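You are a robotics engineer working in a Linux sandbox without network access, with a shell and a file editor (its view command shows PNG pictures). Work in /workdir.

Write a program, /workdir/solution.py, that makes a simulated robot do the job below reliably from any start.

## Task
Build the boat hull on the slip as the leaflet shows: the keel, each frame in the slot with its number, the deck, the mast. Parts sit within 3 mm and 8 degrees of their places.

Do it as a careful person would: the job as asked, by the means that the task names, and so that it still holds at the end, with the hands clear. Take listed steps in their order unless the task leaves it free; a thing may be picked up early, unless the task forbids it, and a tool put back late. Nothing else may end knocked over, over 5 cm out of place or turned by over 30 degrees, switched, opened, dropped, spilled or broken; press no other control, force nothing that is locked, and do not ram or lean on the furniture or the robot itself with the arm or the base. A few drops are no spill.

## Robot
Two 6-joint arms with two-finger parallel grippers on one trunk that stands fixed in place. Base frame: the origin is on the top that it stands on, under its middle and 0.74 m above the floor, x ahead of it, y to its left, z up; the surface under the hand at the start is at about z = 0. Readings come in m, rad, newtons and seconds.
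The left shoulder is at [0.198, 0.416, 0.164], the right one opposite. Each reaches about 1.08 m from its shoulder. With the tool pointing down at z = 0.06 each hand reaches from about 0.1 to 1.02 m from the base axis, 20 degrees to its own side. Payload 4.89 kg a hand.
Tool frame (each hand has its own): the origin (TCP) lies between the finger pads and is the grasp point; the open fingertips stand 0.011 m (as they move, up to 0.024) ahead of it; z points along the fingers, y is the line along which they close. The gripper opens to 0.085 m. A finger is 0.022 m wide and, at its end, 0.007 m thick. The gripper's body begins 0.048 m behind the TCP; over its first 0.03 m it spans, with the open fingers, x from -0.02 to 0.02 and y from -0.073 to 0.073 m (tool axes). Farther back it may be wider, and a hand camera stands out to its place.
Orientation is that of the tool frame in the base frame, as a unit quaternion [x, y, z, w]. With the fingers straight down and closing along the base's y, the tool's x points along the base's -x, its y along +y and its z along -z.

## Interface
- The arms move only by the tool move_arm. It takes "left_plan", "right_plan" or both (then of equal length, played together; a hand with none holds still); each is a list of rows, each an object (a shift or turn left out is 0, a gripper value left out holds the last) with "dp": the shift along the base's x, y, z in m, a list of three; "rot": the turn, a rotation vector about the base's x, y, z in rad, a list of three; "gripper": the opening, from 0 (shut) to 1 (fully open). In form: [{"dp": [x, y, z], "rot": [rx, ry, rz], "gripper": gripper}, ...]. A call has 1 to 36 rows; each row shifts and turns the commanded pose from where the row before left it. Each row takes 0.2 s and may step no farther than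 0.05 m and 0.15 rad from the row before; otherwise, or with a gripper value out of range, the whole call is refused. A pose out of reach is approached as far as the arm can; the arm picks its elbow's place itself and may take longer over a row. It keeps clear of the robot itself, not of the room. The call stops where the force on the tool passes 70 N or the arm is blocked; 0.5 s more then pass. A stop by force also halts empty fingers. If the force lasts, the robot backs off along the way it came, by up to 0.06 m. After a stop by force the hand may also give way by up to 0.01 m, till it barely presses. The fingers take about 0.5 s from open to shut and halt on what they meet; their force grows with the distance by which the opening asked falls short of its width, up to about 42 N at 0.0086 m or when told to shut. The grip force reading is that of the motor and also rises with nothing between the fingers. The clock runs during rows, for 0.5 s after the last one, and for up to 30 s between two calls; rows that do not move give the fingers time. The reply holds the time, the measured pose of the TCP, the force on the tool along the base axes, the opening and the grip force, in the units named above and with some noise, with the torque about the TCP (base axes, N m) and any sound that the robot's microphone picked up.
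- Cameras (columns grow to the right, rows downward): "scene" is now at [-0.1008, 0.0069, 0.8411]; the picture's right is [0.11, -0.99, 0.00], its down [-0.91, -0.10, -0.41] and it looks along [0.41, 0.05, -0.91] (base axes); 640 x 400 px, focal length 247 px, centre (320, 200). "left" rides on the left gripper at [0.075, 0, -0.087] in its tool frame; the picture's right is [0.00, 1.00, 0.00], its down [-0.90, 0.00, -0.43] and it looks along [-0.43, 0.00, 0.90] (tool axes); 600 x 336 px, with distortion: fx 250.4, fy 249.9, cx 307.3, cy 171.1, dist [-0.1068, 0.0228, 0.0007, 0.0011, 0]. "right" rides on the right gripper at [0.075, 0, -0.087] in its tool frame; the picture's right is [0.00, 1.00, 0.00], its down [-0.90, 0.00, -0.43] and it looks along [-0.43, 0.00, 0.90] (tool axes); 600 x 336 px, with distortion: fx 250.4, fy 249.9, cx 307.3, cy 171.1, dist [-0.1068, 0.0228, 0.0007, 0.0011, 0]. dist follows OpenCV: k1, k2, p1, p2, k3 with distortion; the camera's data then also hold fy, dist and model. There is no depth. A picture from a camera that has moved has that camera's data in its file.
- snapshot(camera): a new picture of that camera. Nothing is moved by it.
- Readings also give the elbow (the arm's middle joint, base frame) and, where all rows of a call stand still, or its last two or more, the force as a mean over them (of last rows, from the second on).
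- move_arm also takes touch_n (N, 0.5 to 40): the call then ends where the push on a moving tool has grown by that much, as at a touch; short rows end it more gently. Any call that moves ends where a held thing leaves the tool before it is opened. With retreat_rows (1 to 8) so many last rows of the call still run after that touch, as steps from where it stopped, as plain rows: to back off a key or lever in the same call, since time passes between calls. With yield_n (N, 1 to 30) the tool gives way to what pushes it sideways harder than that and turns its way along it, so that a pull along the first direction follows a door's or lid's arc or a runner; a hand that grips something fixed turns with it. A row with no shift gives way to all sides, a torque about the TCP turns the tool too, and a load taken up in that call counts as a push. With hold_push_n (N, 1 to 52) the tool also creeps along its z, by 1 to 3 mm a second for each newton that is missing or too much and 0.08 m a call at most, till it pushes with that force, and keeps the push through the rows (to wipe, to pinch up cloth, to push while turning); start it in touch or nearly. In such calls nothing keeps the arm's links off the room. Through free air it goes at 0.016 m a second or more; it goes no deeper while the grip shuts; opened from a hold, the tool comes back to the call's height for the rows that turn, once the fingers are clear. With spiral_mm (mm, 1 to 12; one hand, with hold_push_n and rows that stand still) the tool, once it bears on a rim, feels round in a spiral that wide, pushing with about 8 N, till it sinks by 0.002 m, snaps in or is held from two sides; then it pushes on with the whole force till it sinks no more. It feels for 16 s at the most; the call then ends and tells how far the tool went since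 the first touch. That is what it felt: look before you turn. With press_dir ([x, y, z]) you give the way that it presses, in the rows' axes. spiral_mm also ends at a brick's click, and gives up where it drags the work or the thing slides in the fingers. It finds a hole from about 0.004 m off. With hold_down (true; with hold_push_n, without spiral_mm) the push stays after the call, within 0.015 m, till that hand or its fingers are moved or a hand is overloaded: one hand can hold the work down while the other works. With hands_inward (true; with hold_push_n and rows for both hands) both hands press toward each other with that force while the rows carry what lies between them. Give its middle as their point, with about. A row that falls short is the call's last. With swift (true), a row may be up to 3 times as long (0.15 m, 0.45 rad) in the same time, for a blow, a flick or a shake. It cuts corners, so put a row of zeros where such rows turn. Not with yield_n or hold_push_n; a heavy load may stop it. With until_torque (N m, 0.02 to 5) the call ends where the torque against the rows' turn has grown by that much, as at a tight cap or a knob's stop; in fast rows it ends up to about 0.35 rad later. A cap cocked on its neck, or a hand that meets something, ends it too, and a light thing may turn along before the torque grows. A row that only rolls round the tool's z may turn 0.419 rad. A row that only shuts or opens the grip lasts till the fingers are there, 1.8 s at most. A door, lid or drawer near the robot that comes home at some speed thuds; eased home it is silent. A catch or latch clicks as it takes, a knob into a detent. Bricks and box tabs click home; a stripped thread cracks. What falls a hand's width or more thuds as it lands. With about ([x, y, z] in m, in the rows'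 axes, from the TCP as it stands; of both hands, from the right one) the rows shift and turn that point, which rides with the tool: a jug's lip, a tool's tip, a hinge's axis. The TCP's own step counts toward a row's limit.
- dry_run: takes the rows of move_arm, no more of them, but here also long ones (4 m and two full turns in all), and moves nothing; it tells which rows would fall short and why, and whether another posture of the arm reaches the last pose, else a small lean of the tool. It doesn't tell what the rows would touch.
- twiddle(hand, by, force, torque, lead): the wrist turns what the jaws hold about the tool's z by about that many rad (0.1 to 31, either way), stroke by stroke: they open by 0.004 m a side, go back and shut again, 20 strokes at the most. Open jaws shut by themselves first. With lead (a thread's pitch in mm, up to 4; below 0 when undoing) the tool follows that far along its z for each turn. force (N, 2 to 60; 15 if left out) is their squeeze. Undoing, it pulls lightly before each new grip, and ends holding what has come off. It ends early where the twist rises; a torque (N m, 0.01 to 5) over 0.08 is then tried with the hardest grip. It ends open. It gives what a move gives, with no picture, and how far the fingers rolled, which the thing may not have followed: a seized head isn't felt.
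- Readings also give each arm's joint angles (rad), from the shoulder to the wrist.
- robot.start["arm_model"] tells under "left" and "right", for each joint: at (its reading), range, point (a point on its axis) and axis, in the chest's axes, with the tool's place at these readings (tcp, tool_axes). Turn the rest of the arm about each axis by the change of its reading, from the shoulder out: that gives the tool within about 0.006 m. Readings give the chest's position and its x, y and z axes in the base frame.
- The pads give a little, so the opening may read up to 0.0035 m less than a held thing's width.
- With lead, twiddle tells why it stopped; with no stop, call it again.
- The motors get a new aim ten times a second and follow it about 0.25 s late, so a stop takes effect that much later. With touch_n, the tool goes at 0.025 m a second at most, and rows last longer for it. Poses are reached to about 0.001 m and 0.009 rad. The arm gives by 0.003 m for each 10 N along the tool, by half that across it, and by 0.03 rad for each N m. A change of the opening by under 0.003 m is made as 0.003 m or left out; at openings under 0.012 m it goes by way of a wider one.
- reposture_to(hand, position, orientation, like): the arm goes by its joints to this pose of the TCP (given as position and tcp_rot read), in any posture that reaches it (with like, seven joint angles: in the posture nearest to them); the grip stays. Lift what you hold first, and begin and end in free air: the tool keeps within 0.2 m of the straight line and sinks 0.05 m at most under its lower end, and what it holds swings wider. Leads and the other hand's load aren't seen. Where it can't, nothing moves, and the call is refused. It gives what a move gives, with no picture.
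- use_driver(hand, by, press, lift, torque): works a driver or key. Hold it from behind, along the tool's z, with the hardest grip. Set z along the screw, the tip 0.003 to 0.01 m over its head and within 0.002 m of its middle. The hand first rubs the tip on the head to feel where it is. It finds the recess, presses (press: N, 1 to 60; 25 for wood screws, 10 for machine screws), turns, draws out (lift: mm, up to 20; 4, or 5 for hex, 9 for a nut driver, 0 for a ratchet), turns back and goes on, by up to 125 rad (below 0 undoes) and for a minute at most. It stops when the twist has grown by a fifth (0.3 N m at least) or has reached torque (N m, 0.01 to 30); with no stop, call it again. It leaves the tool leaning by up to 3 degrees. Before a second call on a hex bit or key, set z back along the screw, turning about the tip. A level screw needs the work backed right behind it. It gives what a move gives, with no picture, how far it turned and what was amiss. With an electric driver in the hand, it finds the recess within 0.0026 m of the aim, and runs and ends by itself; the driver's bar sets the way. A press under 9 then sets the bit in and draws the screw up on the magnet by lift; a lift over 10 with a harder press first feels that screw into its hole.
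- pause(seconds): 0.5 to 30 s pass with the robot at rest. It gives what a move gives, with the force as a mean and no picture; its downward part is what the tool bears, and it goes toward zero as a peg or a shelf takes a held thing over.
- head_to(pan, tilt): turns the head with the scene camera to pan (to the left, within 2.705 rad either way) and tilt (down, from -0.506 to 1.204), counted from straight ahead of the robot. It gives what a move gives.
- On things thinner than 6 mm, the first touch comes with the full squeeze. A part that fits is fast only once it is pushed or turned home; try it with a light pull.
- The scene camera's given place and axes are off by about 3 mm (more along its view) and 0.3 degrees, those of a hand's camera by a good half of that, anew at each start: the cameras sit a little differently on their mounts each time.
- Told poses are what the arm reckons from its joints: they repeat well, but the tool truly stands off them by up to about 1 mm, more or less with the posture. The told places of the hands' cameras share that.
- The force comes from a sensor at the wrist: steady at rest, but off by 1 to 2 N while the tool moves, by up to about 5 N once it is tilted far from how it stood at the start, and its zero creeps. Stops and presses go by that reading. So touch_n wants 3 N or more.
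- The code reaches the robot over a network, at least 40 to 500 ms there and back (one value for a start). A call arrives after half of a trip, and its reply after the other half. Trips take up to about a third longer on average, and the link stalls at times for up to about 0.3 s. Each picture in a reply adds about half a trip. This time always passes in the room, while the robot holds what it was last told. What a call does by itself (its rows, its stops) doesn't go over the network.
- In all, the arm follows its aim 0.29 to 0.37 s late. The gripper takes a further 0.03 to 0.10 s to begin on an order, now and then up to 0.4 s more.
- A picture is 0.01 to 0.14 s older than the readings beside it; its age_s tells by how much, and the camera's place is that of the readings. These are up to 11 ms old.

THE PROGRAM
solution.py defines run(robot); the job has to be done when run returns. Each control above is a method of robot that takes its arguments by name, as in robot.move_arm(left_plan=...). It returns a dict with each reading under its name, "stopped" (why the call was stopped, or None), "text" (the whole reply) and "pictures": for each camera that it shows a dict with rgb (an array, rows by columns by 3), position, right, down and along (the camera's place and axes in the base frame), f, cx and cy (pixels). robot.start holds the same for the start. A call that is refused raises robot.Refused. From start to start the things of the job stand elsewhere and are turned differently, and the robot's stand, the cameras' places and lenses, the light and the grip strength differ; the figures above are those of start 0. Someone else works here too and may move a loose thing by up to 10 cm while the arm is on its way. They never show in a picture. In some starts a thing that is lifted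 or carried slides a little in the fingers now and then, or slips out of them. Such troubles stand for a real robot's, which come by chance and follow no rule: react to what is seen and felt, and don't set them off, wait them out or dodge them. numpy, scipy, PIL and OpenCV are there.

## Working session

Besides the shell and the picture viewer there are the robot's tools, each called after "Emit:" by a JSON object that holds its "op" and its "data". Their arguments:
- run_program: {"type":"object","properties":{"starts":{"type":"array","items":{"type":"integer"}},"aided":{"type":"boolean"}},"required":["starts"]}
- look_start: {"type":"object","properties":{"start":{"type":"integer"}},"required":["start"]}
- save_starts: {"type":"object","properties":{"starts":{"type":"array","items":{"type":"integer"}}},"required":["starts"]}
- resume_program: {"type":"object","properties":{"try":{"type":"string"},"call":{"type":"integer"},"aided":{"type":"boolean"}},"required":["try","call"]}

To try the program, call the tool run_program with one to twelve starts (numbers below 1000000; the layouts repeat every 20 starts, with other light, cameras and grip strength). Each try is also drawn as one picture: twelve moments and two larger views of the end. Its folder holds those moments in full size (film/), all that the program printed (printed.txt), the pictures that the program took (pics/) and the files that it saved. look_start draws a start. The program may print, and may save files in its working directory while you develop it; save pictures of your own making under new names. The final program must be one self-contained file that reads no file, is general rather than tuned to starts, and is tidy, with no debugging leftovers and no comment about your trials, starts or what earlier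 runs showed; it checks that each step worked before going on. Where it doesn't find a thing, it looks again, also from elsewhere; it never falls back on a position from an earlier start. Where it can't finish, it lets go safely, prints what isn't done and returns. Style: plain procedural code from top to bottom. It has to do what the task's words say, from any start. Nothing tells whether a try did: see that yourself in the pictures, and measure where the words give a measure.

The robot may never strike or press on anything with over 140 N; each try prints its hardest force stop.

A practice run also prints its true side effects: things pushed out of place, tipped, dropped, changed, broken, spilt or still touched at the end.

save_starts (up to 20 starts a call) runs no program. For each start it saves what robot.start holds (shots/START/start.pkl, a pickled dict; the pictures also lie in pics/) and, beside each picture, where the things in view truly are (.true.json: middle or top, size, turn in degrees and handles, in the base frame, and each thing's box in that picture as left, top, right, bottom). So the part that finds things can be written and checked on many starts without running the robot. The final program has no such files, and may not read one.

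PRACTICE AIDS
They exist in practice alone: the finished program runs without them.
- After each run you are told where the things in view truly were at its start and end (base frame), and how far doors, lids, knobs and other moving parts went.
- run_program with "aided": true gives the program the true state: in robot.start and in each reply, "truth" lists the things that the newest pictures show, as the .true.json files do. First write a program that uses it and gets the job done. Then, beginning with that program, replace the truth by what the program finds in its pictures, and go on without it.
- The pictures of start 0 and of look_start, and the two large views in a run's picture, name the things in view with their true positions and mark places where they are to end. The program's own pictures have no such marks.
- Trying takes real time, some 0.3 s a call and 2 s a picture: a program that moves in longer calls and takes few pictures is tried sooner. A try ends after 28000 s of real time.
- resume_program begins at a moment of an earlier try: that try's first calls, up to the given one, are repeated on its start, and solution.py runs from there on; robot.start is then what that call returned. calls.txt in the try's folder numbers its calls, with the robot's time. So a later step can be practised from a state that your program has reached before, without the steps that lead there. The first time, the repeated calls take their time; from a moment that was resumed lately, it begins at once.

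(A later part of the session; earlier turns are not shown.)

```bash
cd /workdir && cat src/c_motion.py
```

```text
# ---------------------------------------------------------------- the arms' reach, and what is in their way

ARM = {hand: {"tool": np.eye(4), "gap": FULL_GAP, "part": None, "hold": None} for hand in HANDS}
SHELF = 0.72  # the arms stay lower than this, under the wall shelf
DOWN = pose(pitch=np.pi)
WRIST_BACK, WRIST_ASIDE, WRIST_LINK = 0.242, 0.134, 0.1
UPPER_ARM, FOREARM, SHOULDER_HEIGHT = 0.425, 0.392, 0.164
HAND_BALLS = [(0, 0, -0.267), (0, 0, -0.19), (0, 0, -0.14), (0.06, 0, -0.105), (-0.02, 0, -0.105), (0, 0.03, -0.06),
              (0, -0.03, -0.06), (0, 0, -0.01)]
RADII = np.repeat([0.07, 0.06, 0.055, 0.04, 0.047, 0.04, 0.047, 0.045, 0.04], [2, 3, 11, 9, 2, 5, 1, 2, 5])
HOUSING = 0.082  # things that stand on the bench are kept this far from the axis of the shoulder
SHOULDER, UPPER, LIMB, GRIPPER = slice(2, 5), slice(0, 14), slice(0, 34), slice(31, None)  # parts of the row of balls
CAMERA = pose(0.075, 0, -0.087, pitch=-0.443)  # on the tool; it looks along its z


def known_world():
    """Every thing's pose, with the parts that the hands hold."""
    world = dict(WHERE)
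    world.update({arm["part"]: arm["tool"] @ arm["hold"] for arm in ARM.values() if arm["part"]})
    return world


def arm_axes(hand, heading):
    """The foot of the arm, the way that it points, and the side to which its shoulder and wrist stand out."""
    ahead = np.array([np.cos(heading), np.sin(heading), 0])
    return np.array([0.06, 0.42 * SIDE[hand], 0]), ahead, SIDE[hand] * np.cross(ahead, UP)


def posture(hand, tool):
    """The tool's pose in the arm's own terms: heading, radius, height, pitch, lean and roll."""
    x, y, _ = apply(tool, (0, 0, -WRIST_BACK)) - arm_axes(hand, 0)[0]
    radius = np.sqrt(max(x * x + y * y - WRIST_ASIDE ** 2, 0))
    heading = np.arctan2(y, x) + SIDE[hand] * np.arctan2(WRIST_ASIDE, radius)
    turn = (pose(yaw=-heading) @ tool @ DOWN)[:3, :3]
    return np.array([heading, radius, tool[2, 3], np.arctan2(turn[0, 2], turn[2, 2]),
                     np.arcsin(np.clip(-turn[1, 2], -1, 1)), np.arctan2(turn[1, 0], turn[1, 1])])


def tool_at(hand, state):
    foot, ahead, aside = arm_axes(hand, state[0])
    tool = pose(yaw=state[0], pitch=state[3], roll=state[4]) @ pose(yaw=state[5]) @ DOWN
    tool[:3, 3] = foot + state[1] * ahead + WRIST_ASIDE * aside + WRIST_BACK * tool[:3, 2]
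    tool[2, 3] = state[2]
    return tool


def links(hand, tool):
    """The middles of the balls that make up the arm and the hand, and the posture; None where it is out of reach."""
    state = posture(hand, tool)
    foot, ahead, aside = arm_axes(hand, state[0])
    wrist = apply(tool, (0, 0, -WRIST_BACK))
    bend = wrist - WRIST_LINK * (np.cos(state[3]) * ahead - np.sin(state[3]) * UP)
    shoulder = foot + SHOULDER_HEIGHT * UP
    out, up = (bend - shoulder) @ ahead, (bend - shoulder) @ UP
    span = np.hypot(out, up)
    if not 0.13 < span < 0.8 or state[1] < 0.03 or abs(state[4]) > 1.2 or abs(state[5]) > 2.95 or abs(state[0]) > 2.8:
        return None
    slope = np.arctan2(up, out) + np.arccos((UPPER_ARM ** 2 + span ** 2 - FOREARM ** 2) / (2 * UPPER_ARM * span))
    elbow = shoulder + UPPER_ARM * (np.cos(slope) * ahead + np.sin(slope) * UP)
    end = shoulder + out * ahead + up * UP
    runs = ((foot + 0.075 * UP, shoulder, 2), (shoulder + 0.05 * aside, shoulder + 0.158 * aside, 3),
            (shoulder + 0.138 * aside, elbow + 0.138 * aside, 9), (elbow + 0.03 * aside, elbow + 0.09 * aside, 2),
            (elbow, end, 9), (end - 0.022 * aside, bend + 0.22 * (bend - wrist), 2), (end + 0.04 * aside, bend, 3),
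            ((bend + wrist) / 2, wrist, 2))
    balls = [np.linspace(*run) for run in runs] + [apply(tool, HAND_BALLS)]
    return np.vstack(balls), state


def gaps_between(balls, part, other_balls, other_part):
    """The least distance between a part of one arm and a part of another, or of the same."""
    between = np.linalg.norm(balls[part, None] - other_balls[other_part], axis=2)
    return (between - RADII[part, None] - RADII[other_part]).min()


def strain(hand, tool):
    """How awkward the pose is for the arm: 0 when easy, infinite when out of reach or into the robot itself."""
    arm = links(hand, tool)
    if arm is None:
        return np.inf
    balls, state = arm
    room = min(gaps_between(balls, GRIPPER, balls, UPPER), (np.linalg.norm(balls[:, :2], axis=1) - RADII).min() - 0.04)
    if room < 0:
        return np.inf
    return 20 * max(0.04 - room, 0) + max(abs(state[5]) - 2.5, 0) + max(abs(state[4]) - 0.8, 0)


def box_corners(boxes):
    return np.array([corner for box in boxes for corner in itertools.product(box[0:2], box[2:4], box[4:6])])


def hand_cloud(gap):
    """Points on the hand's surface, in the tool frame."""
    grids = [np.meshgrid(*[np.linspace(low, high, 2 + int((high - low) / 9)) for low, high in box.reshape(3, 2)])
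             for box in hand_boxes(gap)]
    return np.vstack([np.stack(grid, -1).reshape(-1, 3) for grid in grids]) * MM


def distance_to_boxes(points, boxes):
    low, high = boxes[:, 0::2], boxes[:, 1::2]
    points = points[((points > low.min(0) - 0.03) & (points < high.max(0) + 0.03)).all(1)][:, None]
    outside = np.maximum(low - points, points - high)
    return (np.linalg.norm(np.maximum(outside, 0), axis=2) + np.minimum(outside.max(2), 0)).min(initial=0.03)


def padded_boxes(gap):
    """The hand's boxes in m, with some more room round all but the fingers."""
    boxes = hand_boxes(gap)
    boxes[4:] += np.outer([1.5, 1.5, 3, 5, 5], [-1, 1] * 3)
    return boxes * MM


def obstacles(hand, without=(), other_tool=None, other_hand=True):
    """What this hand and its load must keep clear of: a cloud of points, and the other arm, where it is or will be."""
    other = ARM[OTHER[hand]]
    tool = other["tool"] if other_tool is None else other_tool
    clouds = [apply(place, SHAPE[name]["cloud"]) for name, place in WHERE.items() if name not in without]
    if other_hand:
        clouds += [apply(tool, points) for points in (hand_cloud(other["gap"]), load_of(OTHER[hand])) if points is not None]
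    cloud, arm = np.vstack(clouds + [[(0, 0, -1)]]), other_hand and links(OTHER[hand], tool)
    return {"cloud": cloud, "tree": cKDTree(cloud), "arm": arm[0] if arm else np.full((len(RADII), 3), -1.0)}


def room_at(points):
    """How far the points are from the bench top, from its sides, from what stands at its back, and from the shelf."""
    x, y, z = points.T
    back = np.minimum(np.interp(y, ROOM["y"], ROOM["far"]) + 0.7 * z, ROOM["far"].max())
    return np.minimum.reduce([z, SHELF - z, y - ROOM["sides"][0], ROOM["sides"][1] - y, 0.8 * (back - x)])


def clearance(hand, tool, gap, others, load=None):
    """The least distance, up to 0.03 m, of the hand, its arm and its load (points in the tool frame) from all else."""
    arm = links(hand, tool)
    if arm is None:
        return -1
    balls, boxes = arm[0], padded_boxes(gap)
    corners = apply(tool, box_corners(boxes))
    near = others["cloud"][others["cloud"][:, 2] > corners[:, 2].min() - 0.03]
    to_things = others["tree"].query(balls[LIMB], distance_upper_bound=0.11)[0]
    distances = [distance_to_boxes(apply(inv(tool), near), boxes), room_at(corners).min(),
                 (room_at(balls) - RADII)[LIMB][2:].min() - 0.01,
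                 (to_things - RADII[LIMB])[2:].min() - 5 * MM, 5 * (to_things[SHOULDER].min() - HOUSING),
                 gaps_between(balls, LIMB, others["arm"], slice(None)) - 0.015,
                 gaps_between(balls, GRIPPER, others["arm"], LIMB) - 0.015]
    if load is not None:
        points = apply(tool, load)
        distances += [room_at(points).min(), others["tree"].query(points, distance_upper_bound=0.04)[0].min() - 2 * MM]
        for limb, part in ((balls, UPPER), (others["arm"], LIMB)):
            distances.append((np.linalg.norm(points[:, None] - limb[part], axis=2) - RADII[part]).min() - 0.01)
    return min(distances)


def load_of(hand):
    arm = ARM[hand]
    return apply(arm["hold"], SHAPE[arm["part"]]["cloud"][::3]) if arm["part"] else None


def effort(one, other):
    """The size of a move, in rows at full speed."""
    step = untwist(inv(one) @ other)
    return max(np.linalg.norm(step[:3]) / 0.04, np.linalg.norm(step[3:]) / 0.125)


def path_through(hand, states):
    """Tool poses, about half a row apart, through these postures."""
    path = [tool_at(hand, states[0])]
    for one, other in zip(states, states[1:]):
        count = int(max(2 * effort(tool_at(hand, one), tool_at(hand, other)), 16 * abs(other[5] - one[5]))) + 1
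        path += [tool_at(hand, state) for state in np.linspace(one, other, count + 1)[1:]]
    return path


def detour(hand, first, last, free):
    """Postures that lead from first to last by free moves, found by growing a tree from each end; None if none is."""
    trees, scale = ([[first]], [[last]]), np.array([0.4, 1, 1, 0.25, 0.25, 0.12])

    def grow(tree, target, most):
        branch = min(tree, key=lambda each: np.linalg.norm((each[-1] - target) * scale))
        steps = np.linspace(branch[-1], target, 2 + int(np.linalg.norm((branch[-1] - target) * scale) / 0.02))[1:]
        reached = list(itertools.takewhile(lambda state: free(tool_at(hand, state)), steps[:most]))
        tree += [branch + [state] for state in reached[::-3][::-1]]
        return len(reached) == len(steps)

    for turn in range(700):
        own, other = trees[turn % 2], trees[1 - turn % 2]
        size, target = len(own), first + RANDOM.uniform() * (last - first)
        grow(own, target + RANDOM.normal(size=6) * (0.4, 0.12, 0.1, 0.5, 0.5, 0.9) + (0, 0, 0.05, 0, 0, 0), 6)
        if len(own) > size and grow(other, own[-1][-1], 99):
            states, kept = trees[0][-1] + trees[1][-1][-2::-1], [first]
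            while len(states) > 1:
                states = states[next(index for index in range(len(states) - 1, 0, -1) if index == 1
                                     or all(map(free, path_through(hand, [states[0], states[index]])))):]
                kept.append(states[0])
            return kept
    return None


def ways(hand, start, goal, free):
    """Free paths from start to goal: the direct one, ones that rise, swing wide or roll early or late, then others."""
    first, last = posture(hand, start), posture(hand, goal)
    plans = [[first, last]]
    for rise, bulge, rolled in sorted(itertools.product((0, 0.025, 0.05, 0.09, 0.14), (0, 0.07, -0.05), (0.5, 0, 1)),
                                      key=lambda way: way[0] + 0.6 * abs(way[1]) + 0.05 * abs(way[2] - 0.5)):
        up, down = first.copy(), last.copy()
        up[2] = down[2] = max(first[2], last[2]) + rise
        plans.append([first, up, (up + down) / 2 + (0, bulge, 0, 0, 0, (rolled - 0.5) * (last[5] - first[5])), down, last])
    paths = (path_through(hand, plan) for plan in plans)
    yield from itertools.islice((path for path in paths if all(map(free, RANDOM.permutation(path)))), 3)
    while plan := detour(hand, first, last, free):
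        yield path_through(hand, plan)


# ---------------------------------------------------------------- moving

def note(reply):
    for hand, arm in ARM.items():
        arm["tool"] = rigid(Rotation.from_quat(reply[hand + "_tcp_rot"]).as_matrix(), reply[hand + "_position"])
        arm["gap"] = max(reply[hand + "_finger_gap"], 0.0)


def rows_along(path):
    return [{"dp": (other[:3, 3] - one[:3, 3]).tolist(), "rot": untwist(other @ inv(one))[3:].tolist()}
            for one, other in zip(path, path[1:])]


def in_reach(robot, hand, path):
    """Whether the robot itself finds that the hand can follow the path, which begins where the hand is."""
    picked = np.unique(np.linspace(0, len(path) - 1, 20).round().astype(int))
    try:
        text = robot.dry_run(**{hand + "_plan": rows_along([path[index] for index in picked])})["text"]
    except robot.Refused as refusal:
        log("dry refused", refusal)
        return False
    log("dry", hand, np.round(path[-1][:3, 3], 3), text[:200]) if "fall short" in text else None
    return "fall short" not in text


def play(robot, hand, rows, **options):
    """Runs the rows. Returns whether they all ran, and the part in the hand, if any, is still there."""
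    arm, stopped = ARM[hand], None
    for begin in range(0, len(rows), 36):
        try:
            reply = robot.move_arm(**{hand + "_plan": rows[begin:begin + 36]}, **options)
        except robot.Refused as refusal:
            print("A move of the %s hand was refused: %s" % (hand, refusal))
            return False
        note(reply)
        stopped = reply["stopped"]
        if stopped:
            break
    if arm["part"] and (arm["gap"] < 2 * MM or "left the tool" in str(stopped)):
        print("The %s slipped out of the %s hand." % (arm["part"], hand))
        LOST[arm["part"]] = (arm["tool"] @ arm["hold"])[:3, 3]
        arm["part"] = None
        note(robot.pause(seconds=1))
        return False
    return not stopped


def follow(robot, hand, path, gap=None, speed=1.0, **options):
    """Takes the hand along the path, starting and ending gently."""
    along = np.r_[0, np.cumsum([effort(one, other) + 1e-9 for one, other in zip(path, path[1:])])]
    count = int(along[-1] / speed) + 2 if along[-1] > 0.3 else 1
    pace = np.minimum(np.minimum(np.arange(count), np.arange(count)[::-1]) + 0.5, 1)
    poses = [path[0]]
    for index in np.interp(np.cumsum(pace) / pace.sum() * along[-1], along, np.arange(len(path))):
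        before = min(int(index), len(path) - 2)
        poses.append(path[before] @ twist((index - before) * untwist(inv(path[before]) @ path[before + 1])))
    rows = rows_along(poses) + [{}]
    if gap is not None:
        rows[0]["gripper"] = min(gap / FULL_GAP, 1.0)
    return play(robot, hand, rows, **options)


def slide(robot, hand, shift, speed=0.6, **options):
    """Moves the hand in a straight line."""
    tool = ARM[hand]["tool"]
    return follow(robot, hand, [tool, shifted(tool, shift)], speed=speed, **options)


def set_gap(robot, hand, gap):
    return play(robot, hand, [{"gripper": min(gap / FULL_GAP, 1.0)}])


def find_way(robot, hand, goal, gap, margin):
    """A path to the goal that keeps the margin, or less of it near its ends. None where there is none."""
    start, others, load = ARM[hand]["tool"], obstacles(hand), load_of(hand)
    ends = [(tool, clearance(hand, tool, gap, others, load)) for tool in (start, goal)]

    def free(tool):
        wanted = min(margin, *(room + 6 * MM * effort(tool, end) for end, room in ends)) - 2 * MM
        return strain(hand, tool) < np.inf and clearance(hand, tool, gap, others, load) >= wanted

    way = next((path for path in itertools.islice(ways(hand, start, goal, free), 6) if in_reach(robot, hand, path)), None)
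    log("no way", hand, np.round(goal[:3, 3], 3), "start room %.3f goal room %.3f" % (ends[0][1], ends[1][1])) if not way else None
    return way


def travel(robot, hand, goal, gap=None, margin=0.015):
    """Takes the hand to the goal; where it meets something, it goes back a little. Returns whether it got there."""
    arm, part = ARM[hand], ARM[hand]["part"]
    path = find_way(robot, hand, goal, max(arm["gap"], gap or 0), margin)
    if path and follow(robot, hand, path, gap):
        return effort(arm["tool"], goal) < 0.25
    if path and arm["part"] == part:
        reached = int(np.argmin([effort(arm["tool"], tool) for tool in path]))
        follow(robot, hand, [arm["tool"]] + path[max(reached - 4, 0):reached + 1][::-1], speed=0.5)
    return False


def park(robot, hand):
    """Takes an empty hand out of the way, high over its own side; not so far while unseen things may meet its shoulder."""
    others = obstacles(hand)
    for x, y, z in ((0.4, 0.36 if WHERE else 0.29, 0.33), (0.4, 0.3, 0.33), (0.42, 0.24, 0.35), (0.45, 0.18, 0.36)):
        goal = pose(x, y * SIDE[hand], z, pitch=0.3) @ DOWN
        if clearance(hand, goal, FULL_GAP, others) > 0.018 and (
                effort(ARM[hand]["tool"], goal) < 0.25 or travel(robot, hand, goal, FULL_GAP)):
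            return True
    return False
```

```bash
cd /workdir && cat src/d_grips.py
```

```text
# ---------------------------------------------------------------- ways to hold each part

X, Y, Z = np.eye(3)


def grips_at(contact, closing, approach, width, depth, cost, leans=(0,), spare=18):
    """Grips on two faces width apart (mm) round the contact point, with the fingertips going depth past it.

    The tool comes along approach, leaning about the closing axis, with its camera on either side.
    """
    grips = []
    for lean, side in itertools.product(leans, (1, -1)):
        along = Rotation.from_rotvec(lean * closing).apply(approach)
        axes = np.array([np.cross(side * closing, along), side * closing, along]).T
        place = np.array(contact) * MM + along * (depth * MM - tip_reach(width * MM))
        grips.append({"tool": rigid(axes, place), "width": width * MM, "gap": min((width + spare) * MM, FULL_GAP),
                      "cost": cost + 0.8 * abs(lean)})
    return grips


def edge_grips(contact, closing, width, cost):
    """Grips across a plate from either of its faces, for a plate that lies."""
    return [grip for side in (1, -1) for depth, extra in ((9, 0), (6, 0.15), (4, 0.3), (2.3, 0.5), (1.2, 0.9))
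            for grip in grips_at(contact, closing, side * Y, width, depth, cost + extra, spare=14)
            + grips_at(contact, closing, side * Y, width, depth - 2, cost + extra + 0.3, (-0.3, 0.3), spare=14)]


def keel_grips():
    grips = []
    for x, cost in ((-31, 0), (57, 0.6), (-75, 0.6)):
        grips += grips_at((x, 0, 56), Y, -Z, 6, 30, cost) + grips_at((x, 0, 44), Y, -Z, 6, 12, cost + 0.2, (-0.5, 0.5))
        grips += grips_at((x, 0, 56), Y, -Z, 6, 18, cost + 0.4)
    for x, cost in ((-75, 0.8), (57, 0.9), (-31, 0.8)):
        grips += edge_grips((x, 0, 28), Z, 56, cost)
    return grips


def frame_grips(width):
    half = width / 2
    grips = grips_at((0, 0, 60), Y, -Z, 6, 18, 0) + grips_at((0, 0, 52), Y, -Z, 6, 7, 0.2, (-0.4, 0.4))
    for side in (1, -1):
        for x, cost in ((17, 0.5), (24, 0.6)):
            grips += grips_at((side * x, 0, 60), Y, -Z, 6, 29, cost) if x + 8 < half else []
        grips += grips_at((side * (half - 8), 0, 50), Y, -Z, 6, 10, 0.7, side * np.array([0, 0.4, 0.8, 1.2]))
        grips += grips_at((side * (half - 4), 0, 52), Y, -Z, 6, 6, 0.9, side * np.array([0.4, 0.8, 1.2]))
        grips += grips_at((side * half, 0, 35), Y, -side * X, 6, 14, 1.2, (0, 0.6, -0.6))
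    grips += grips_at((0, 0, 0), Y, Z, 6, 22, 1.4)
    if width <= 80:
        grips += grips_at((0, 0, 50), X, -Z, width, 10, 0.9 + width / 100, (0, -0.35, 0.35, -0.7, 0.7), spare=12)
        grips += edge_grips((0, 0, 47), X, width, 0.4 + width / 100)
    for x in (0, -0.13 * width, 0.13 * width):
        grips += edge_grips((x, 0, 30), Z, 60, 1 + abs(x) / 100)
    return grips


def deck_grips():
    grips = []
    for x, cost in ((-25, 0), (-55, 0.4)):
        grips += grips_at((x, 0, 25), Y, -Z, 40, 18, cost, spare=24) + grips_at((x, 0, 25), Y, -Z, 40, 11, cost + 0.5)
        grips += grips_at((x, 0, 23), Y, -Z, 40, 11, cost + 0.3, (-0.8, -0.4, 0.4, 0.8), spare=24)
    for x, side in itertools.product((-105, 62), (1, -1)):
        grips += grips_at((x, 0, 2), Y, side * Z, 77.5, 8, 1.5 + abs(x + 15) / 100, (0, -0.5, 0.5, -0.9, 0.9))
    for side in (1, -1):
        grips += grips_at((25, side * 45, 2), Z, -side * Y, 4, 20, 1.2, (0, -0.6, 0.6))
    return grips


def mast_grips():
    grips = []
    for turn in likenesses("mast")[:6]:
        closing = turn[:3, 1]
        grips += grips_at((0, 0, 150), closing, -Z, 8.4, 15, 0, spare=22)
        for z, cost in ((150, 0.2), (115, 0.3), (80, 0.8)):
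            grips += grips_at((0, 0, z), closing, -Z, 9, 8, cost, (-0.8, -0.4, 0.4, 0.8), spare=22)
            for depth, extra in ((3, 0.2), (1, 0.6)):
                grips += grips_at((0, 0, z), closing, -Z, 9, depth - 5, cost + extra + 0.3, (-0.9, 0.9), spare=22)
                grips += grips_at((0, 0, z), closing, -Z, 9, depth, cost + extra, (-np.pi / 2, np.pi / 2), spare=22)
    return grips


def usable(name, grips):
    """The grips in which nothing but the pads meets the part, the best first."""
    return sorted((grip for grip in grips if distance_to_boxes(apply(inv(grip["tool"]), SHAPE[name]["cloud"]),
                                                               hand_boxes(grip["gap"]) * MM) > MM),
                  key=lambda grip: grip["cost"])


GRIPS = {"keel": keel_grips(), "deck": deck_grips(), "mast": mast_grips()}
GRIPS.update({name: frame_grips(width) for name, width in zip(FRAMES, FRAME_WIDTH)})
GRIPS = {name: usable(name, grips) for name, grips in GRIPS.items()}

# How far above its seat each part may first meet something, where it may catch, and from where it drops in by itself.
ENTRY = {"keel": 0.038, "deck": 0.009, "mast": 0.055, **dict.fromkeys(FRAMES, 0.04)}
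CATCH = {"keel": 0.012, "deck": 0.006, "mast": 0.024, **dict.fromkeys(FRAMES, 0.018)}
ENGAGED = {name: 0.5 * height for name, height in CATCH.items()}
HOVER = 0.025
BACK_OFF = 0.05
RELEASE = 0.009


def seat_of(name, world):
    base, place = SEAT[name]
    return world[base] @ place


def middle_of(name, world):
    return world[name] @ pose(*SHAPE[name]["middle"])


def backed(tool, distance=BACK_OFF):
    return tool @ pose(z=-distance)


def cost_to_reach(hand, tool, gaps, others):
    """The strain of closing in on this pose along the fingers; infinite where something is in the way."""
    cost = max(strain(hand, tool), strain(hand, backed(tool)))
    clear = cost < np.inf and all(clearance(hand, tool, gap, others) > 0.4 * MM for gap in gaps) and all(
        clearance(hand, backed(tool, distance), gaps[-1], others) > MM for distance in (0.02, BACK_OFF))
    return cost if clear else np.inf


def ways_to_seat(hand, name, hold, width, others):
    """The turns of the part in its seat with which this hold can put it there, as (cost, turn), the best first."""
    options = []
    for turn in likenesses(name):
        tool = seat_of(name, WHERE) @ turn @ inv(hold)
        above = shifted(tool, (ENTRY[name] + HOVER) * UP)
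        if tool[2, 2] < -0.3 and strain(hand, above) < np.inf:
            cost = cost_to_reach(hand, tool, (width + RELEASE,), others) + 0.06 * abs(posture(hand, tool)[5])
            if cost < np.inf and clearance(hand, above, width, others) > 5 * MM:
                options.append((cost, turn))
    return sorted(options, key=lambda option: option[0])


def second_grips(hand, name, hold, gap, others):
    """The grips by which this hand could take the part from the other's hold, and seat it, as (cost, grip)."""
    giver = apply(inv(hold), hand_cloud(gap))
    options = []
    for index, grip in enumerate(GRIPS[name]):
        cosine = grip["tool"][:3, 2] @ hold[2, :3]
        if grip["tool"][2, 2] < -0.3 and -0.6 < cosine < 0.5 and all(
                distance_to_boxes(apply(inv(backed(grip["tool"], distance)), giver), padded_boxes(grip["gap"])) > 2 * MM
                for distance in (0, 0.025)):
            if (hand, index) not in others:
                others[hand, index] = ways_to_seat(hand, name, inv(grip["tool"]), grip["width"], others)
            options += [(grip["cost"] + cost, grip) for cost, _ in others[hand, index][:1]]
    return sorted(options, key=lambda option: option[0])


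def ways_to_take(name):
    """Hands and grips that can take the part where it is and get it to its seat, the best first."""
    others = obstacles("left", (name,), other_hand=False)
    takes = []
    for hand, grip in itertools.product(HANDS, GRIPS[name]):
        tool = WHERE[name] @ grip["tool"]
        if tool[2, 2] < -0.3:
            cost = grip["cost"] + cost_to_reach(hand, tool, (grip["width"], grip["gap"]), others)
            cost += 0.5 * (1 + tool[2, 2]) - 0.5 * SIDE[hand] * tool[1, 3] + 0.06 * abs(posture(hand, tool)[5])
            takes += [(cost, hand, grip)] if cost < np.inf else []
    takes.sort(key=lambda take: take[0])
    options = []
    for cost, hand, grip in takes[:60]:
        seats = ways_to_seat(hand, name, inv(grip["tool"]), grip["width"], others)
        options += [(cost + seat[0], hand, grip) for seat in seats[:1]]
    for cost, hand, grip in takes[:0 if len(options) > 3 else 24]:
        seconds = second_grips(OTHER[hand], name, inv(grip["tool"]), grip["width"] + 0.014, others)
        options += [(cost + 1.5 + second[0], hand, grip) for second in seconds[:1]]
    log("takes", len(takes), "options", len(options))
    return [option[1:] for option in sorted(options, key=lambda option: option[0])]


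def ways_out(name, others):
    """Level shifts that would take a lying part into the open, with the least rubbing on other things first."""
    cloud = apply(WHERE[name], SHAPE[name]["cloud"][::2])
    from_above, options = cKDTree(others["cloud"][:, :2]), []
    for angle, length in itertools.product(np.arange(16) * np.pi / 8, (0.04, 0.07, 0.1, 0.14)):
        shift = length * np.array([np.cos(angle), np.sin(angle), 0])
        passed = cloud + np.arange(0.005, length, 0.005)[:, None, None] * unit(shift) + 1.5 * MM * UP
        rubbing = (others["tree"].query(passed, distance_upper_bound=3 * MM)[0] < 1).sum() / len(cloud)
        end = (cloud + shift) * (1, 1, 0)
        room = min(from_above.query(end[:, :2])[0].min(), room_at(end + 0.04 * UP).min(), end[:, 0].min() - 0.1, 0.035)
        options.append((3 * rubbing + 5 * length - 50 * room, shift))
    return [shift for _, shift in sorted(options, key=lambda option: option[0])]


def ways_to_drag(name):
    """Hands, poses that set their shut fingertips on a part, and the shifts that then draw it out, the best first."""
    others = obstacles("left", (name,), other_hand=False)
    cloud, middle = apply(WHERE[name], SHAPE[name]["cloud"]), middle_of(name, WHERE)[:3, 3]
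    around = cKDTree(cloud[:, :2]).query_ball_point(cloud[:, :2], 0.009)
    tops = [point for point, near in zip(cloud, around) if cloud[near, 2].max() < point[2] + 3.5 * MM]
    spots, options = [], []
    for point in sorted(tops, key=lambda top: np.linalg.norm(top - middle)):
        spots += [point] if all(np.linalg.norm(point - spot) > 0.011 for spot in spots) else []
    for (rank, shift), spot, lean, roll, hand in itertools.product(
            enumerate(ways_out(name, others)[:5]), spots[:14], (0, 0.35, 0.7), np.arange(4) * np.pi / 2, HANDS):
        tool = pose(yaw=np.arctan2(shift[1], shift[0]), pitch=lean) @ pose(yaw=roll) @ DOWN
        tips = apply(tool, box_corners(hand_boxes(0)[:2]) * MM)
        tool[:3, 3] = spot - tips[tips[:, 2] < tips[:, 2].min() + MM].mean(0)
        cost = strain(hand, tool) + 0.25 * rank + 25 * np.linalg.norm(spot - middle) + 0.5 * lean
        options += [(cost + 0.1 * abs(posture(hand, tool)[5]), hand, tool, shift)] if cost < np.inf else []
    for _, hand, tool, shift in sorted(options, key=lambda option: option[0]):
        if cost_to_reach(hand, tool, (0,), others) < np.inf and all(
                clearance(hand, shifted(tool, share * shift), 0, others) > MM for share in (0.1, 0.3, 0.6, 1)):
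            yield hand, tool, shift
```

```bash
cd /workdir && sed -n 1,330p src/e_job.py
```

```text
# ---------------------------------------------------------------- looking

BASES = ("slip", "rack", "board")
RIDES = {}  # the base that a part stands on
GOOD = 0.55  # a model that fits worse than this is not where the thing is
SURE = 0.7  # a part that was searched for has to fit this well from near by
ON_BENCH = spread_of((4, 4, 0.2), (0.08, 0.08, 1.5))
IN_PLACE = spread_of((1.5, 1.5, 0.3), (0.15, 0.15, 0.5))
HELD_FAST = spread_of((1.2, 0.5, 0.6), (0.8, 1, 0.7))
HELD_SLID = spread_of((2, 0.6, 2), (1, 2.5, 0.8))
HELD_ANYHOW = spread_of((4, 0.7, 6), (1.2, 3.5, 1))
ANYHOW = spread_of(4, 3)


def look(robot, hand):
    picture = robot.snapshot(camera=hand)["pictures"][hand]
    return develop(picture, hand, {name: (arm["tool"], arm["gap"]) for name, arm in ARM.items()})


def look_at(robot, hand, focus, earlier=(), axis=None, elevation=0.95, distance=0.25, other_tool=None):
    """Takes the empty hand where it sees the focus, from another side than in the earlier views, and looks.

    It looks about along the axis, if one is given, and leaves room for the other hand to go on to other_tool.
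    Returns a list with the view, or an empty one.
    """
    others, later, options = obstacles(hand), obstacles(hand, other_tool=other_tool), []
    for azimuth, steeper, farther in itertools.product(np.arange(18) * 20 * DEG, (0, 0.25, 0.5), (0, 0.05, 0.11)):
        rise = elevation + steeper
        ray = np.array([np.cos(azimuth) * np.cos(rise), np.sin(azimuth) * np.cos(rise), np.sin(rise)])
        tool = pose(yaw=azimuth + np.pi, pitch=rise - 1.27) @ DOWN
        tool[:3, 3] = focus + (distance + farther) * ray - tool[:3, :3] @ CAMERA[:3, 3]
        cost = strain(hand, tool) + 2 * steeper + 8 * farther + 0.02 * effort(ARM[hand]["tool"], tool)
        cost += sum(12 * max(ray @ unit(view["told"][:3, 3] - focus) - 0.7, 0) for view in earlier)
        if axis is not None:
            cost += 3 * abs(abs(unit(ray[:2]) @ unit(axis[:2])) - 0.93)
        if cost < np.inf:
            sight = focus + np.outer(np.linspace(0.04, distance, 16), ray)
            options.append((cost + 0.3 * (others["tree"].query(sight)[0] < 0.012).sum(), tool))
    clear = (tool for _, tool in sorted(options, key=lambda option: option[0])
             if all(clearance(hand, tool, FULL_GAP, each) > 0.018 for each in (others, later)))
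    for tool in itertools.islice(clear, 6):
        if travel(robot, hand, tool, FULL_GAP):
            return [look(robot, hand)]
    return []


def look_over_bench(robot, again=0):
    """Pictures of the whole bench by both hands; when it is done again, from somewhat other places."""
    views = []
    for hand in HANDS + HANDS[:1]:
        park(robot, hand)
    for hand in HANDS:
        for x, y, z, pitch in ((0.4, 0.12, 0.33, 0.44), (0.4, 0.22, 0.35, -0.25), (0.4, 0.29, 0.33, 0.3)):
            tool = pose(x + 0.04 * (again % 2), SIDE[hand] * y, z, 0.35 * ((again + 1) % 3 - 1), pitch)
            if travel(robot, hand, tool @ DOWN, FULL_GAP):
                views.append(look(robot, hand))
    return views


def measure_room(views):
    """Finds how far the free bench goes to both sides, and to the leaflet and the wall at its back."""
    xs, ys = np.arange(0.2, 0.9, 0.01), np.arange(-0.9, 0.9, 0.01)
    grid = np.stack(np.meshgrid(xs, ys, [0.0], indexing="ij"), -1)[:, :, 0]
    free, other = np.zeros(grid.shape[:2], bool), np.zeros(grid.shape[:2], bool)
    for view in views:
        at = pixels(view, apply(inv(eye(view)), grid))
        bench = read(cv2.blur(evidence(view, WHERE)[..., 1], (3, 3)), at) * (read(draw(view, WHERE)["face"], at, FINE) == 0)
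        free |= bench > 0.7
        other |= bench < -0.7
    blocked = cv2.morphologyEx((other & ~free).astype(np.uint8), cv2.MORPH_OPEN, np.ones((3, 3), np.uint8)) > 0
    walled = blocked[xs < 0.45].mean(0) > 0.6
    ROOM["sides"] = (ys[walled & (ys < -0.4)].max(initial=-0.9) + 0.015, ys[walled & (ys > 0.4)].min(initial=0.9) - 0.015)
    inside = (ys > ROOM["sides"][0]) & (ys < ROOM["sides"][1])
    far = np.where(blocked & (xs > 0.4)[:, None], xs[:, None], xs[-1]).min(0)[inside] - 0.01
    far = np.minimum(far, np.percentile(far, 75))
    ROOM["y"], ROOM["far"] = ys[inside], np.minimum(far, np.minimum(np.roll(far, 1), np.roll(far, -1)))
    log("room", np.round(ROOM["sides"], 2), np.round(ROOM["far"][::6], 2).tolist())


def with_riders(base):
    return [base] + [name for name in PARTS if RIDES.get(name) == base]


def level(base):
    """Takes it that the base, with what stands on it, lies flat on the bench."""
    x, y, _ = WHERE[base][:3, 3]
    change = pose(x, y, 0, np.arctan2(WHERE[base][1, 0], WHERE[base][0, 0])) @ inv(WHERE[base])
    WHERE.update({name: change @ WHERE[name] for name in with_riders(base)})


def pooled(quality, names):
    """How well these things fit together, and by how much their edges speak for them in all."""
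    fits, counts = np.array([quality[name] for name in names]).T
    return fits @ counts / max(counts.sum(), 1), np.maximum(fits - 0.35, 0) ** 2 @ counts


def rests(name, world):
    """Whether a part can lie like this: on the free bench or on another thing, and not sunk into the bench."""
    cloud = apply(world[name], SHAPE[name]["cloud"])
    under = np.vstack([apply(place, SHAPE[other]["cloud"]) for other, place in world.items() if other != name]
                      + [cloud * (1, 1, 0)])
    return (cloud[:, 2].min() > -6 * MM and cKDTree(under).query(cloud)[0].min() < 8 * MM
            and room_at(cloud.mean(0, keepdims=True) + 0.01 * UP)[0] > 0)


def best_fitting(views, names, places, candidates, spread):
    """Of the candidate poses of the first of names, the one that fits best, as (quality, poses of these things)."""
    best = (0, 0, {})
    for candidate in candidates:
        world = {**known_world(), **{name: candidate @ place for name, place in zip(names, places)}}
        world, quality = fit(views, world, [(names, middle_of(names[0], world), spread)], sweeps=(7,))
        log("   candidate", names[0], np.round(middle_of(names[0], world)[:3, 3], 3), np.round(pooled(quality, names), 2).tolist(), off(names[0], world), names[0] in BASES or rests(names[0], world))
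        if pooled(quality, names)[1] > best[1] and (names[0] in BASES or rests(names[0], world)):
            best = (*pooled(quality, names), {name: world[name] for name in names})
    return best[0], best[2]


def find_base(views, base):
    """Finds the slip, the rack or the board, with the parts that stand on it: where it was, or else anywhere."""
    names = with_riders(base)
    if base in WHERE:
        level(base)
        guesses, places = [WHERE[base]], [inv(WHERE[base]) @ WHERE[name] for name in names]
    else:
        guesses, places = [], [np.eye(4)] + [HOLDER[name][1] for name in names[1:]]
    quality, poses = best_fitting(views, names, places, guesses, ON_BENCH)
    if quality < SURE:
        rest = {name: place for name, place in known_world().items() if name not in names}
        found = search(names, places, views, rest, ((0.05, -0.65), (0.62, 0.65)), standing=0)
        quality, poses = best_fitting(views, names, places, guesses + found, ON_BENCH)
    if quality > GOOD:
        WHERE.update(poses)
    return quality > GOOD


def empty_places(name, near):
    """The empty holders and seats near a point into which the part may have dropped."""
    kin = FRAMES if name in FRAMES else (name,)
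    places = [WHERE[base] @ place for table in (HOLDER, SEAT) for each, (base, place) in table.items()
              if each in kin and base in WHERE]
    return [place for place in places if np.linalg.norm((place[:3, 3] - near)[:2]) < 0.07
            and all(np.linalg.norm((place - WHERE[each])[:3, 3]) > 0.015 for each in kin if each in WHERE)]


def find_part(views, name, near, reaches, needed=GOOD):
    """Finds a part that may lie anyhow, searching within each of the reaches round a point."""
    candidates = ([WHERE.pop(name)] if name in WHERE else []) + empty_places(name, near)
    low, high = (0.03, ROOM["sides"][0]), (min(ROOM["far"].max(), 0.7), ROOM["sides"][1])
    for reach in reaches:
        candidates += search([name], [np.eye(4)], views, WHERE, np.clip([near[:2] - reach, near[:2] + reach], low, high))
    quality, poses = best_fitting(views, [name], [np.eye(4)], candidates, ANYHOW)
    for _ in range(2 if poses else 0):
        upended = middle_of(name, poses) @ pose(roll=np.pi) @ pose(*-SHAPE[name]["middle"])
        again = best_fitting(views, [name], [np.eye(4)], [poses[name], upended], ANYHOW)
        quality, poses = again if again[0] > quality else (quality, poses)
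    if quality > needed:
        WHERE.update(poses)
    return quality > needed


def sort_frames(views):
    """Tells the frames in the rack apart by their widths: exchanges pairs while that makes them fit better."""
    def merit(world):
        return pooled(fit(views, world, [(FRAMES, world["rack"], spread_of(0.5, 0.2))], sweeps=())[1], FRAMES)[1]

    best = merit(WHERE)
    for _ in range(8):
        trials = [{**WHERE, one: WHERE[other], other: WHERE[one]} for one, other in itertools.combinations(FRAMES, 2)]
        merits = [merit(world) for world in trials]
        log("frames", round(best), np.round(merits))
        if max(merits) <= best:
            break
        best = max(merits)
        WHERE.update(trials[np.argmax(merits)])


def take_stock(robot):
    """Finds everything on the bench, and how the cameras truly sit on the hands."""
    RIDES.update({name: base for name, (base, _) in HOLDER.items()})
    views = []
    for again in range(3):
        views += look_over_bench(robot, again)
        if all([find_base(views, base) for base in BASES]):
            break
    else:
        return False
    find_part(views, "deck", WHERE["board"][:3, 3], (1,))
    measure_room(views)
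    rack_views = []
    for hand in HANDS:
        own = min(BASES[1:], key=lambda base: -SIDE[hand] * WHERE[base][1, 3])
        for base in ("slip", own):
            close = []
            for _ in range(2):
                close += look_at(robot, hand, middle_of(base, WHERE)[:3, 3], close, elevation=0.9, distance=0.27,
                                 axis=WHERE[base][:3, 1] if base == "rack" else None)
            views += close
            rack_views += close if base == "rack" else []
        park(robot, hand)
    for base in BASES:
        level(base)
    world, _ = fit(views, WHERE, [([base], WHERE[base], ON_BENCH) for base in BASES], (5,), calibrate=True)
    WHERE.update({name: world[base] @ inv(WHERE[base]) @ WHERE[name] for base in BASES for name in with_riders(base)})
    log("mount", {hand: np.round(untwist(MOUNT[hand]) * 1000, 1).tolist() for hand in HANDS})
    sort_frames(rack_views or views)
    if not find_part(views, "deck", WHERE["board"][:3, 3], () if "deck" in WHERE else (1,)):
        LOST["deck"] = WHERE["board"][:3, 3]
    log("stock", [(name, off(name, WHERE)) for name in WHERE])
    return True


def look_again(robot, again):
    """Searches for the lost parts, and checks that all else is where it was."""
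    views = look_over_bench(robot, again)
    for base in BASES:
        find_base(views, base)
    for name, near in list(LOST.items()):
        found = find_part(views, name, near, (0.12, 1))
        if not (found and look_closely(robot, name, middle_of(name, WHERE)[:3, 3])) and again % 2:
            look_closely(robot, name, near * (1, 1, 0) + 0.03 * UP)
    if not LOST:
        names = [name for name in PARTS if RIDES.get(name) != "slip" or "deck" not in with_riders("slip")]
        for name in names:
            _, quality = fit(views, WHERE, [([name], middle_of(name, WHERE), IN_PLACE)], sweeps=())
            log("   check", name, np.round(quality[name], 2).tolist())
            if quality[name][0] < 0.4 and quality[name][1] > 150:
                forget(name)


def forget(name):
    LOST[name] = middle_of(name, WHERE)[:3, 3]
    RIDES.pop(name, None)
    del WHERE[name]
    for rider in with_riders("slip")[1:] if name == "keel" else ():
        forget(rider)


def settle(name):
    """Raises a part that seems a little sunk into the bench or a base's plate; a mast is rolled to have a level y."""
    cloud = apply(WHERE[name], SHAPE[name]["cloud"])
    floor = np.zeros(len(cloud))
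    for base in BASES:
        corner = np.abs(SHAPE[base]["faces"][1][0])
        floor[(np.abs(apply(inv(WHERE[base]), cloud)[:, :2]) < corner[:2] - 3 * MM).all(1)] = corner[2]
    WHERE[name] = shifted(WHERE[name], np.clip((floor - cloud[:, 2]).max(), 0, 2.5 * MM) * UP)
    if name == "mast":
        WHERE[name] = WHERE[name] @ pose(yaw=np.arctan2(WHERE[name][2, 1], WHERE[name][2, 0]))


def look_closely(robot, name, focus):
    """Settles how a part lies that is about at the focus, from near by and from several sides. Returns whether it did."""
    hand, views = "left" if focus[1] > 0 else "right", []
    park(robot, OTHER[hand])
    for _ in range(3):
        views += look_at(robot, hand, focus, views, elevation=0.85, distance=0.2 if name in FRAMES else 0.26)
    if views and find_part(views, name, focus, (0.08 if name in FRAMES else 0.18,), SURE):
        del LOST[name]
        RIDES.pop(name, None)
        settle(name)
    return name not in LOST


def hull_bodies(doubt=1):
    """The slip with what is built in, and the play of the keel on the slip and of the deck on the keel, to be fitted."""
    level("slip")
    names = with_riders("slip")
    bodies = [(names, WHERE["slip"], doubt * IN_PLACE)]
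    if "keel" in names:
        bodies.append((names[1:], WHERE["keel"], spread_of((0.4, 0.05, 0.05), (0.3, 0.02, 0.03))))
    if "deck" in names:
        bodies.append((["deck"], WHERE["deck"], spread_of(0.3, 0.15)))
    return bodies


def weigh_guesses(views, name, guesses, pivot, with_hull=True):
    """Fits a part, and the hull with it, from several guesses: (pose, spread, sweeps, trust).

    Returns the world that fits best, counting the trust in its guess, and its qualities; None where none fits.
    """
    best = (0, None, None)
    for place, spread, sweeps, trust in guesses:
        hull = hull_bodies(max(sweeps[0] / 10, 1)) if with_hull else []
        world, quality = fit(views, {**WHERE, name: place}, [([name], pivot, spread)] + hull, sweeps)
        (part_fit, merit), hull_fit = pooled(quality, [name]), pooled(quality, hull[0][0])[0] if hull else 1
        log("      try", trust, np.round(quality[name], 2).tolist(), "hull %.2f merit %.1f" % (hull_fit, trust * merit * hull_fit), off(name, world, with_hull))
        if min(part_fit, hull_fit) > GOOD and trust * merit * hull_fit > best[0]:
            best = (trust * merit * hull_fit, world, quality)
    return best[1:]


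def fit_held(views, hand, with_hull):
    """Finds how the hand holds its part, and where the hull is. Returns whether they fit.

    The part is taken to be as before, unless it fits clearly better slid down in the fingers, or shifted anyhow.
    """
    arm = ARM[hand]
    name, place = arm["part"], arm["tool"] @ arm["hold"]
    slid = arm["tool"] @ shifted(arm["hold"], -7 * MM * arm["tool"][2, :3] * (1, 0, 1))
    if name == "mast":  # its knob, right before the holding hand's camera, would mislead
        views = [dict(view, nearest=0.105) for view in views]
    likely = [(place, HELD_FAST, (7,), 1), (slid, HELD_SLID, (8,), 0.88), (place, HELD_ANYHOW, (14, 6), 0.75)]
    world = (weigh_guesses(views, name, likely, arm["tool"], with_hull)[0]
             or weigh_guesses(views, name, [(place, 3 * HELD_ANYHOW, (30, 14, 6), 1)], arm["tool"], with_hull)[0])
    log("   held", name, world and (off(name, world, with_hull), "slid", np.round(untwist(inv(arm["tool"]) @ world[name] @ inv(arm["hold"]))[:3] / MM, 1).tolist()))
    if world:
        arm["hold"] = inv(arm["tool"]) @ world.pop(name)
        WHERE.update(world)
    return bool(world)


def measure_held(robot, hand, with_hull=True):
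    return fit_held([look(robot, each) for each in HANDS], hand, with_hull)


def measure_lying(view, name):
    """Measures where exactly a part is, with its base if it stands on one. Returns whether it is about there."""
    bodies = [([name], middle_of(name, WHERE), spread_of((1.5, 1.5, 0.7), 0.8))]
    if name in RIDES:
        level(RIDES[name])
        play = spread_of(0.4, 2.5) if name == "mast" else spread_of((1.5, 0.4, 0.2), (1, 0.3, 0.3))
        bodies = [(with_riders(RIDES[name]), WHERE[RIDES[name]], IN_PLACE), ([name], WHERE[name], play)]
    world, quality = fit([view], WHERE, bodies, sweeps=(8,))
    log("   before grip", np.round(quality[name], 2).tolist(), np.round(pooled(quality, bodies[0][0]), 2).tolist(), off(name, world))
    own, together = quality[name][0] if quality[name][1] > 50 else GOOD, pooled(quality, bodies[0][0])[0]
    there = min(own, together) > 0.5 and own + together > 2 * GOOD
    if there:
        WHERE.update(world)
    return there
```

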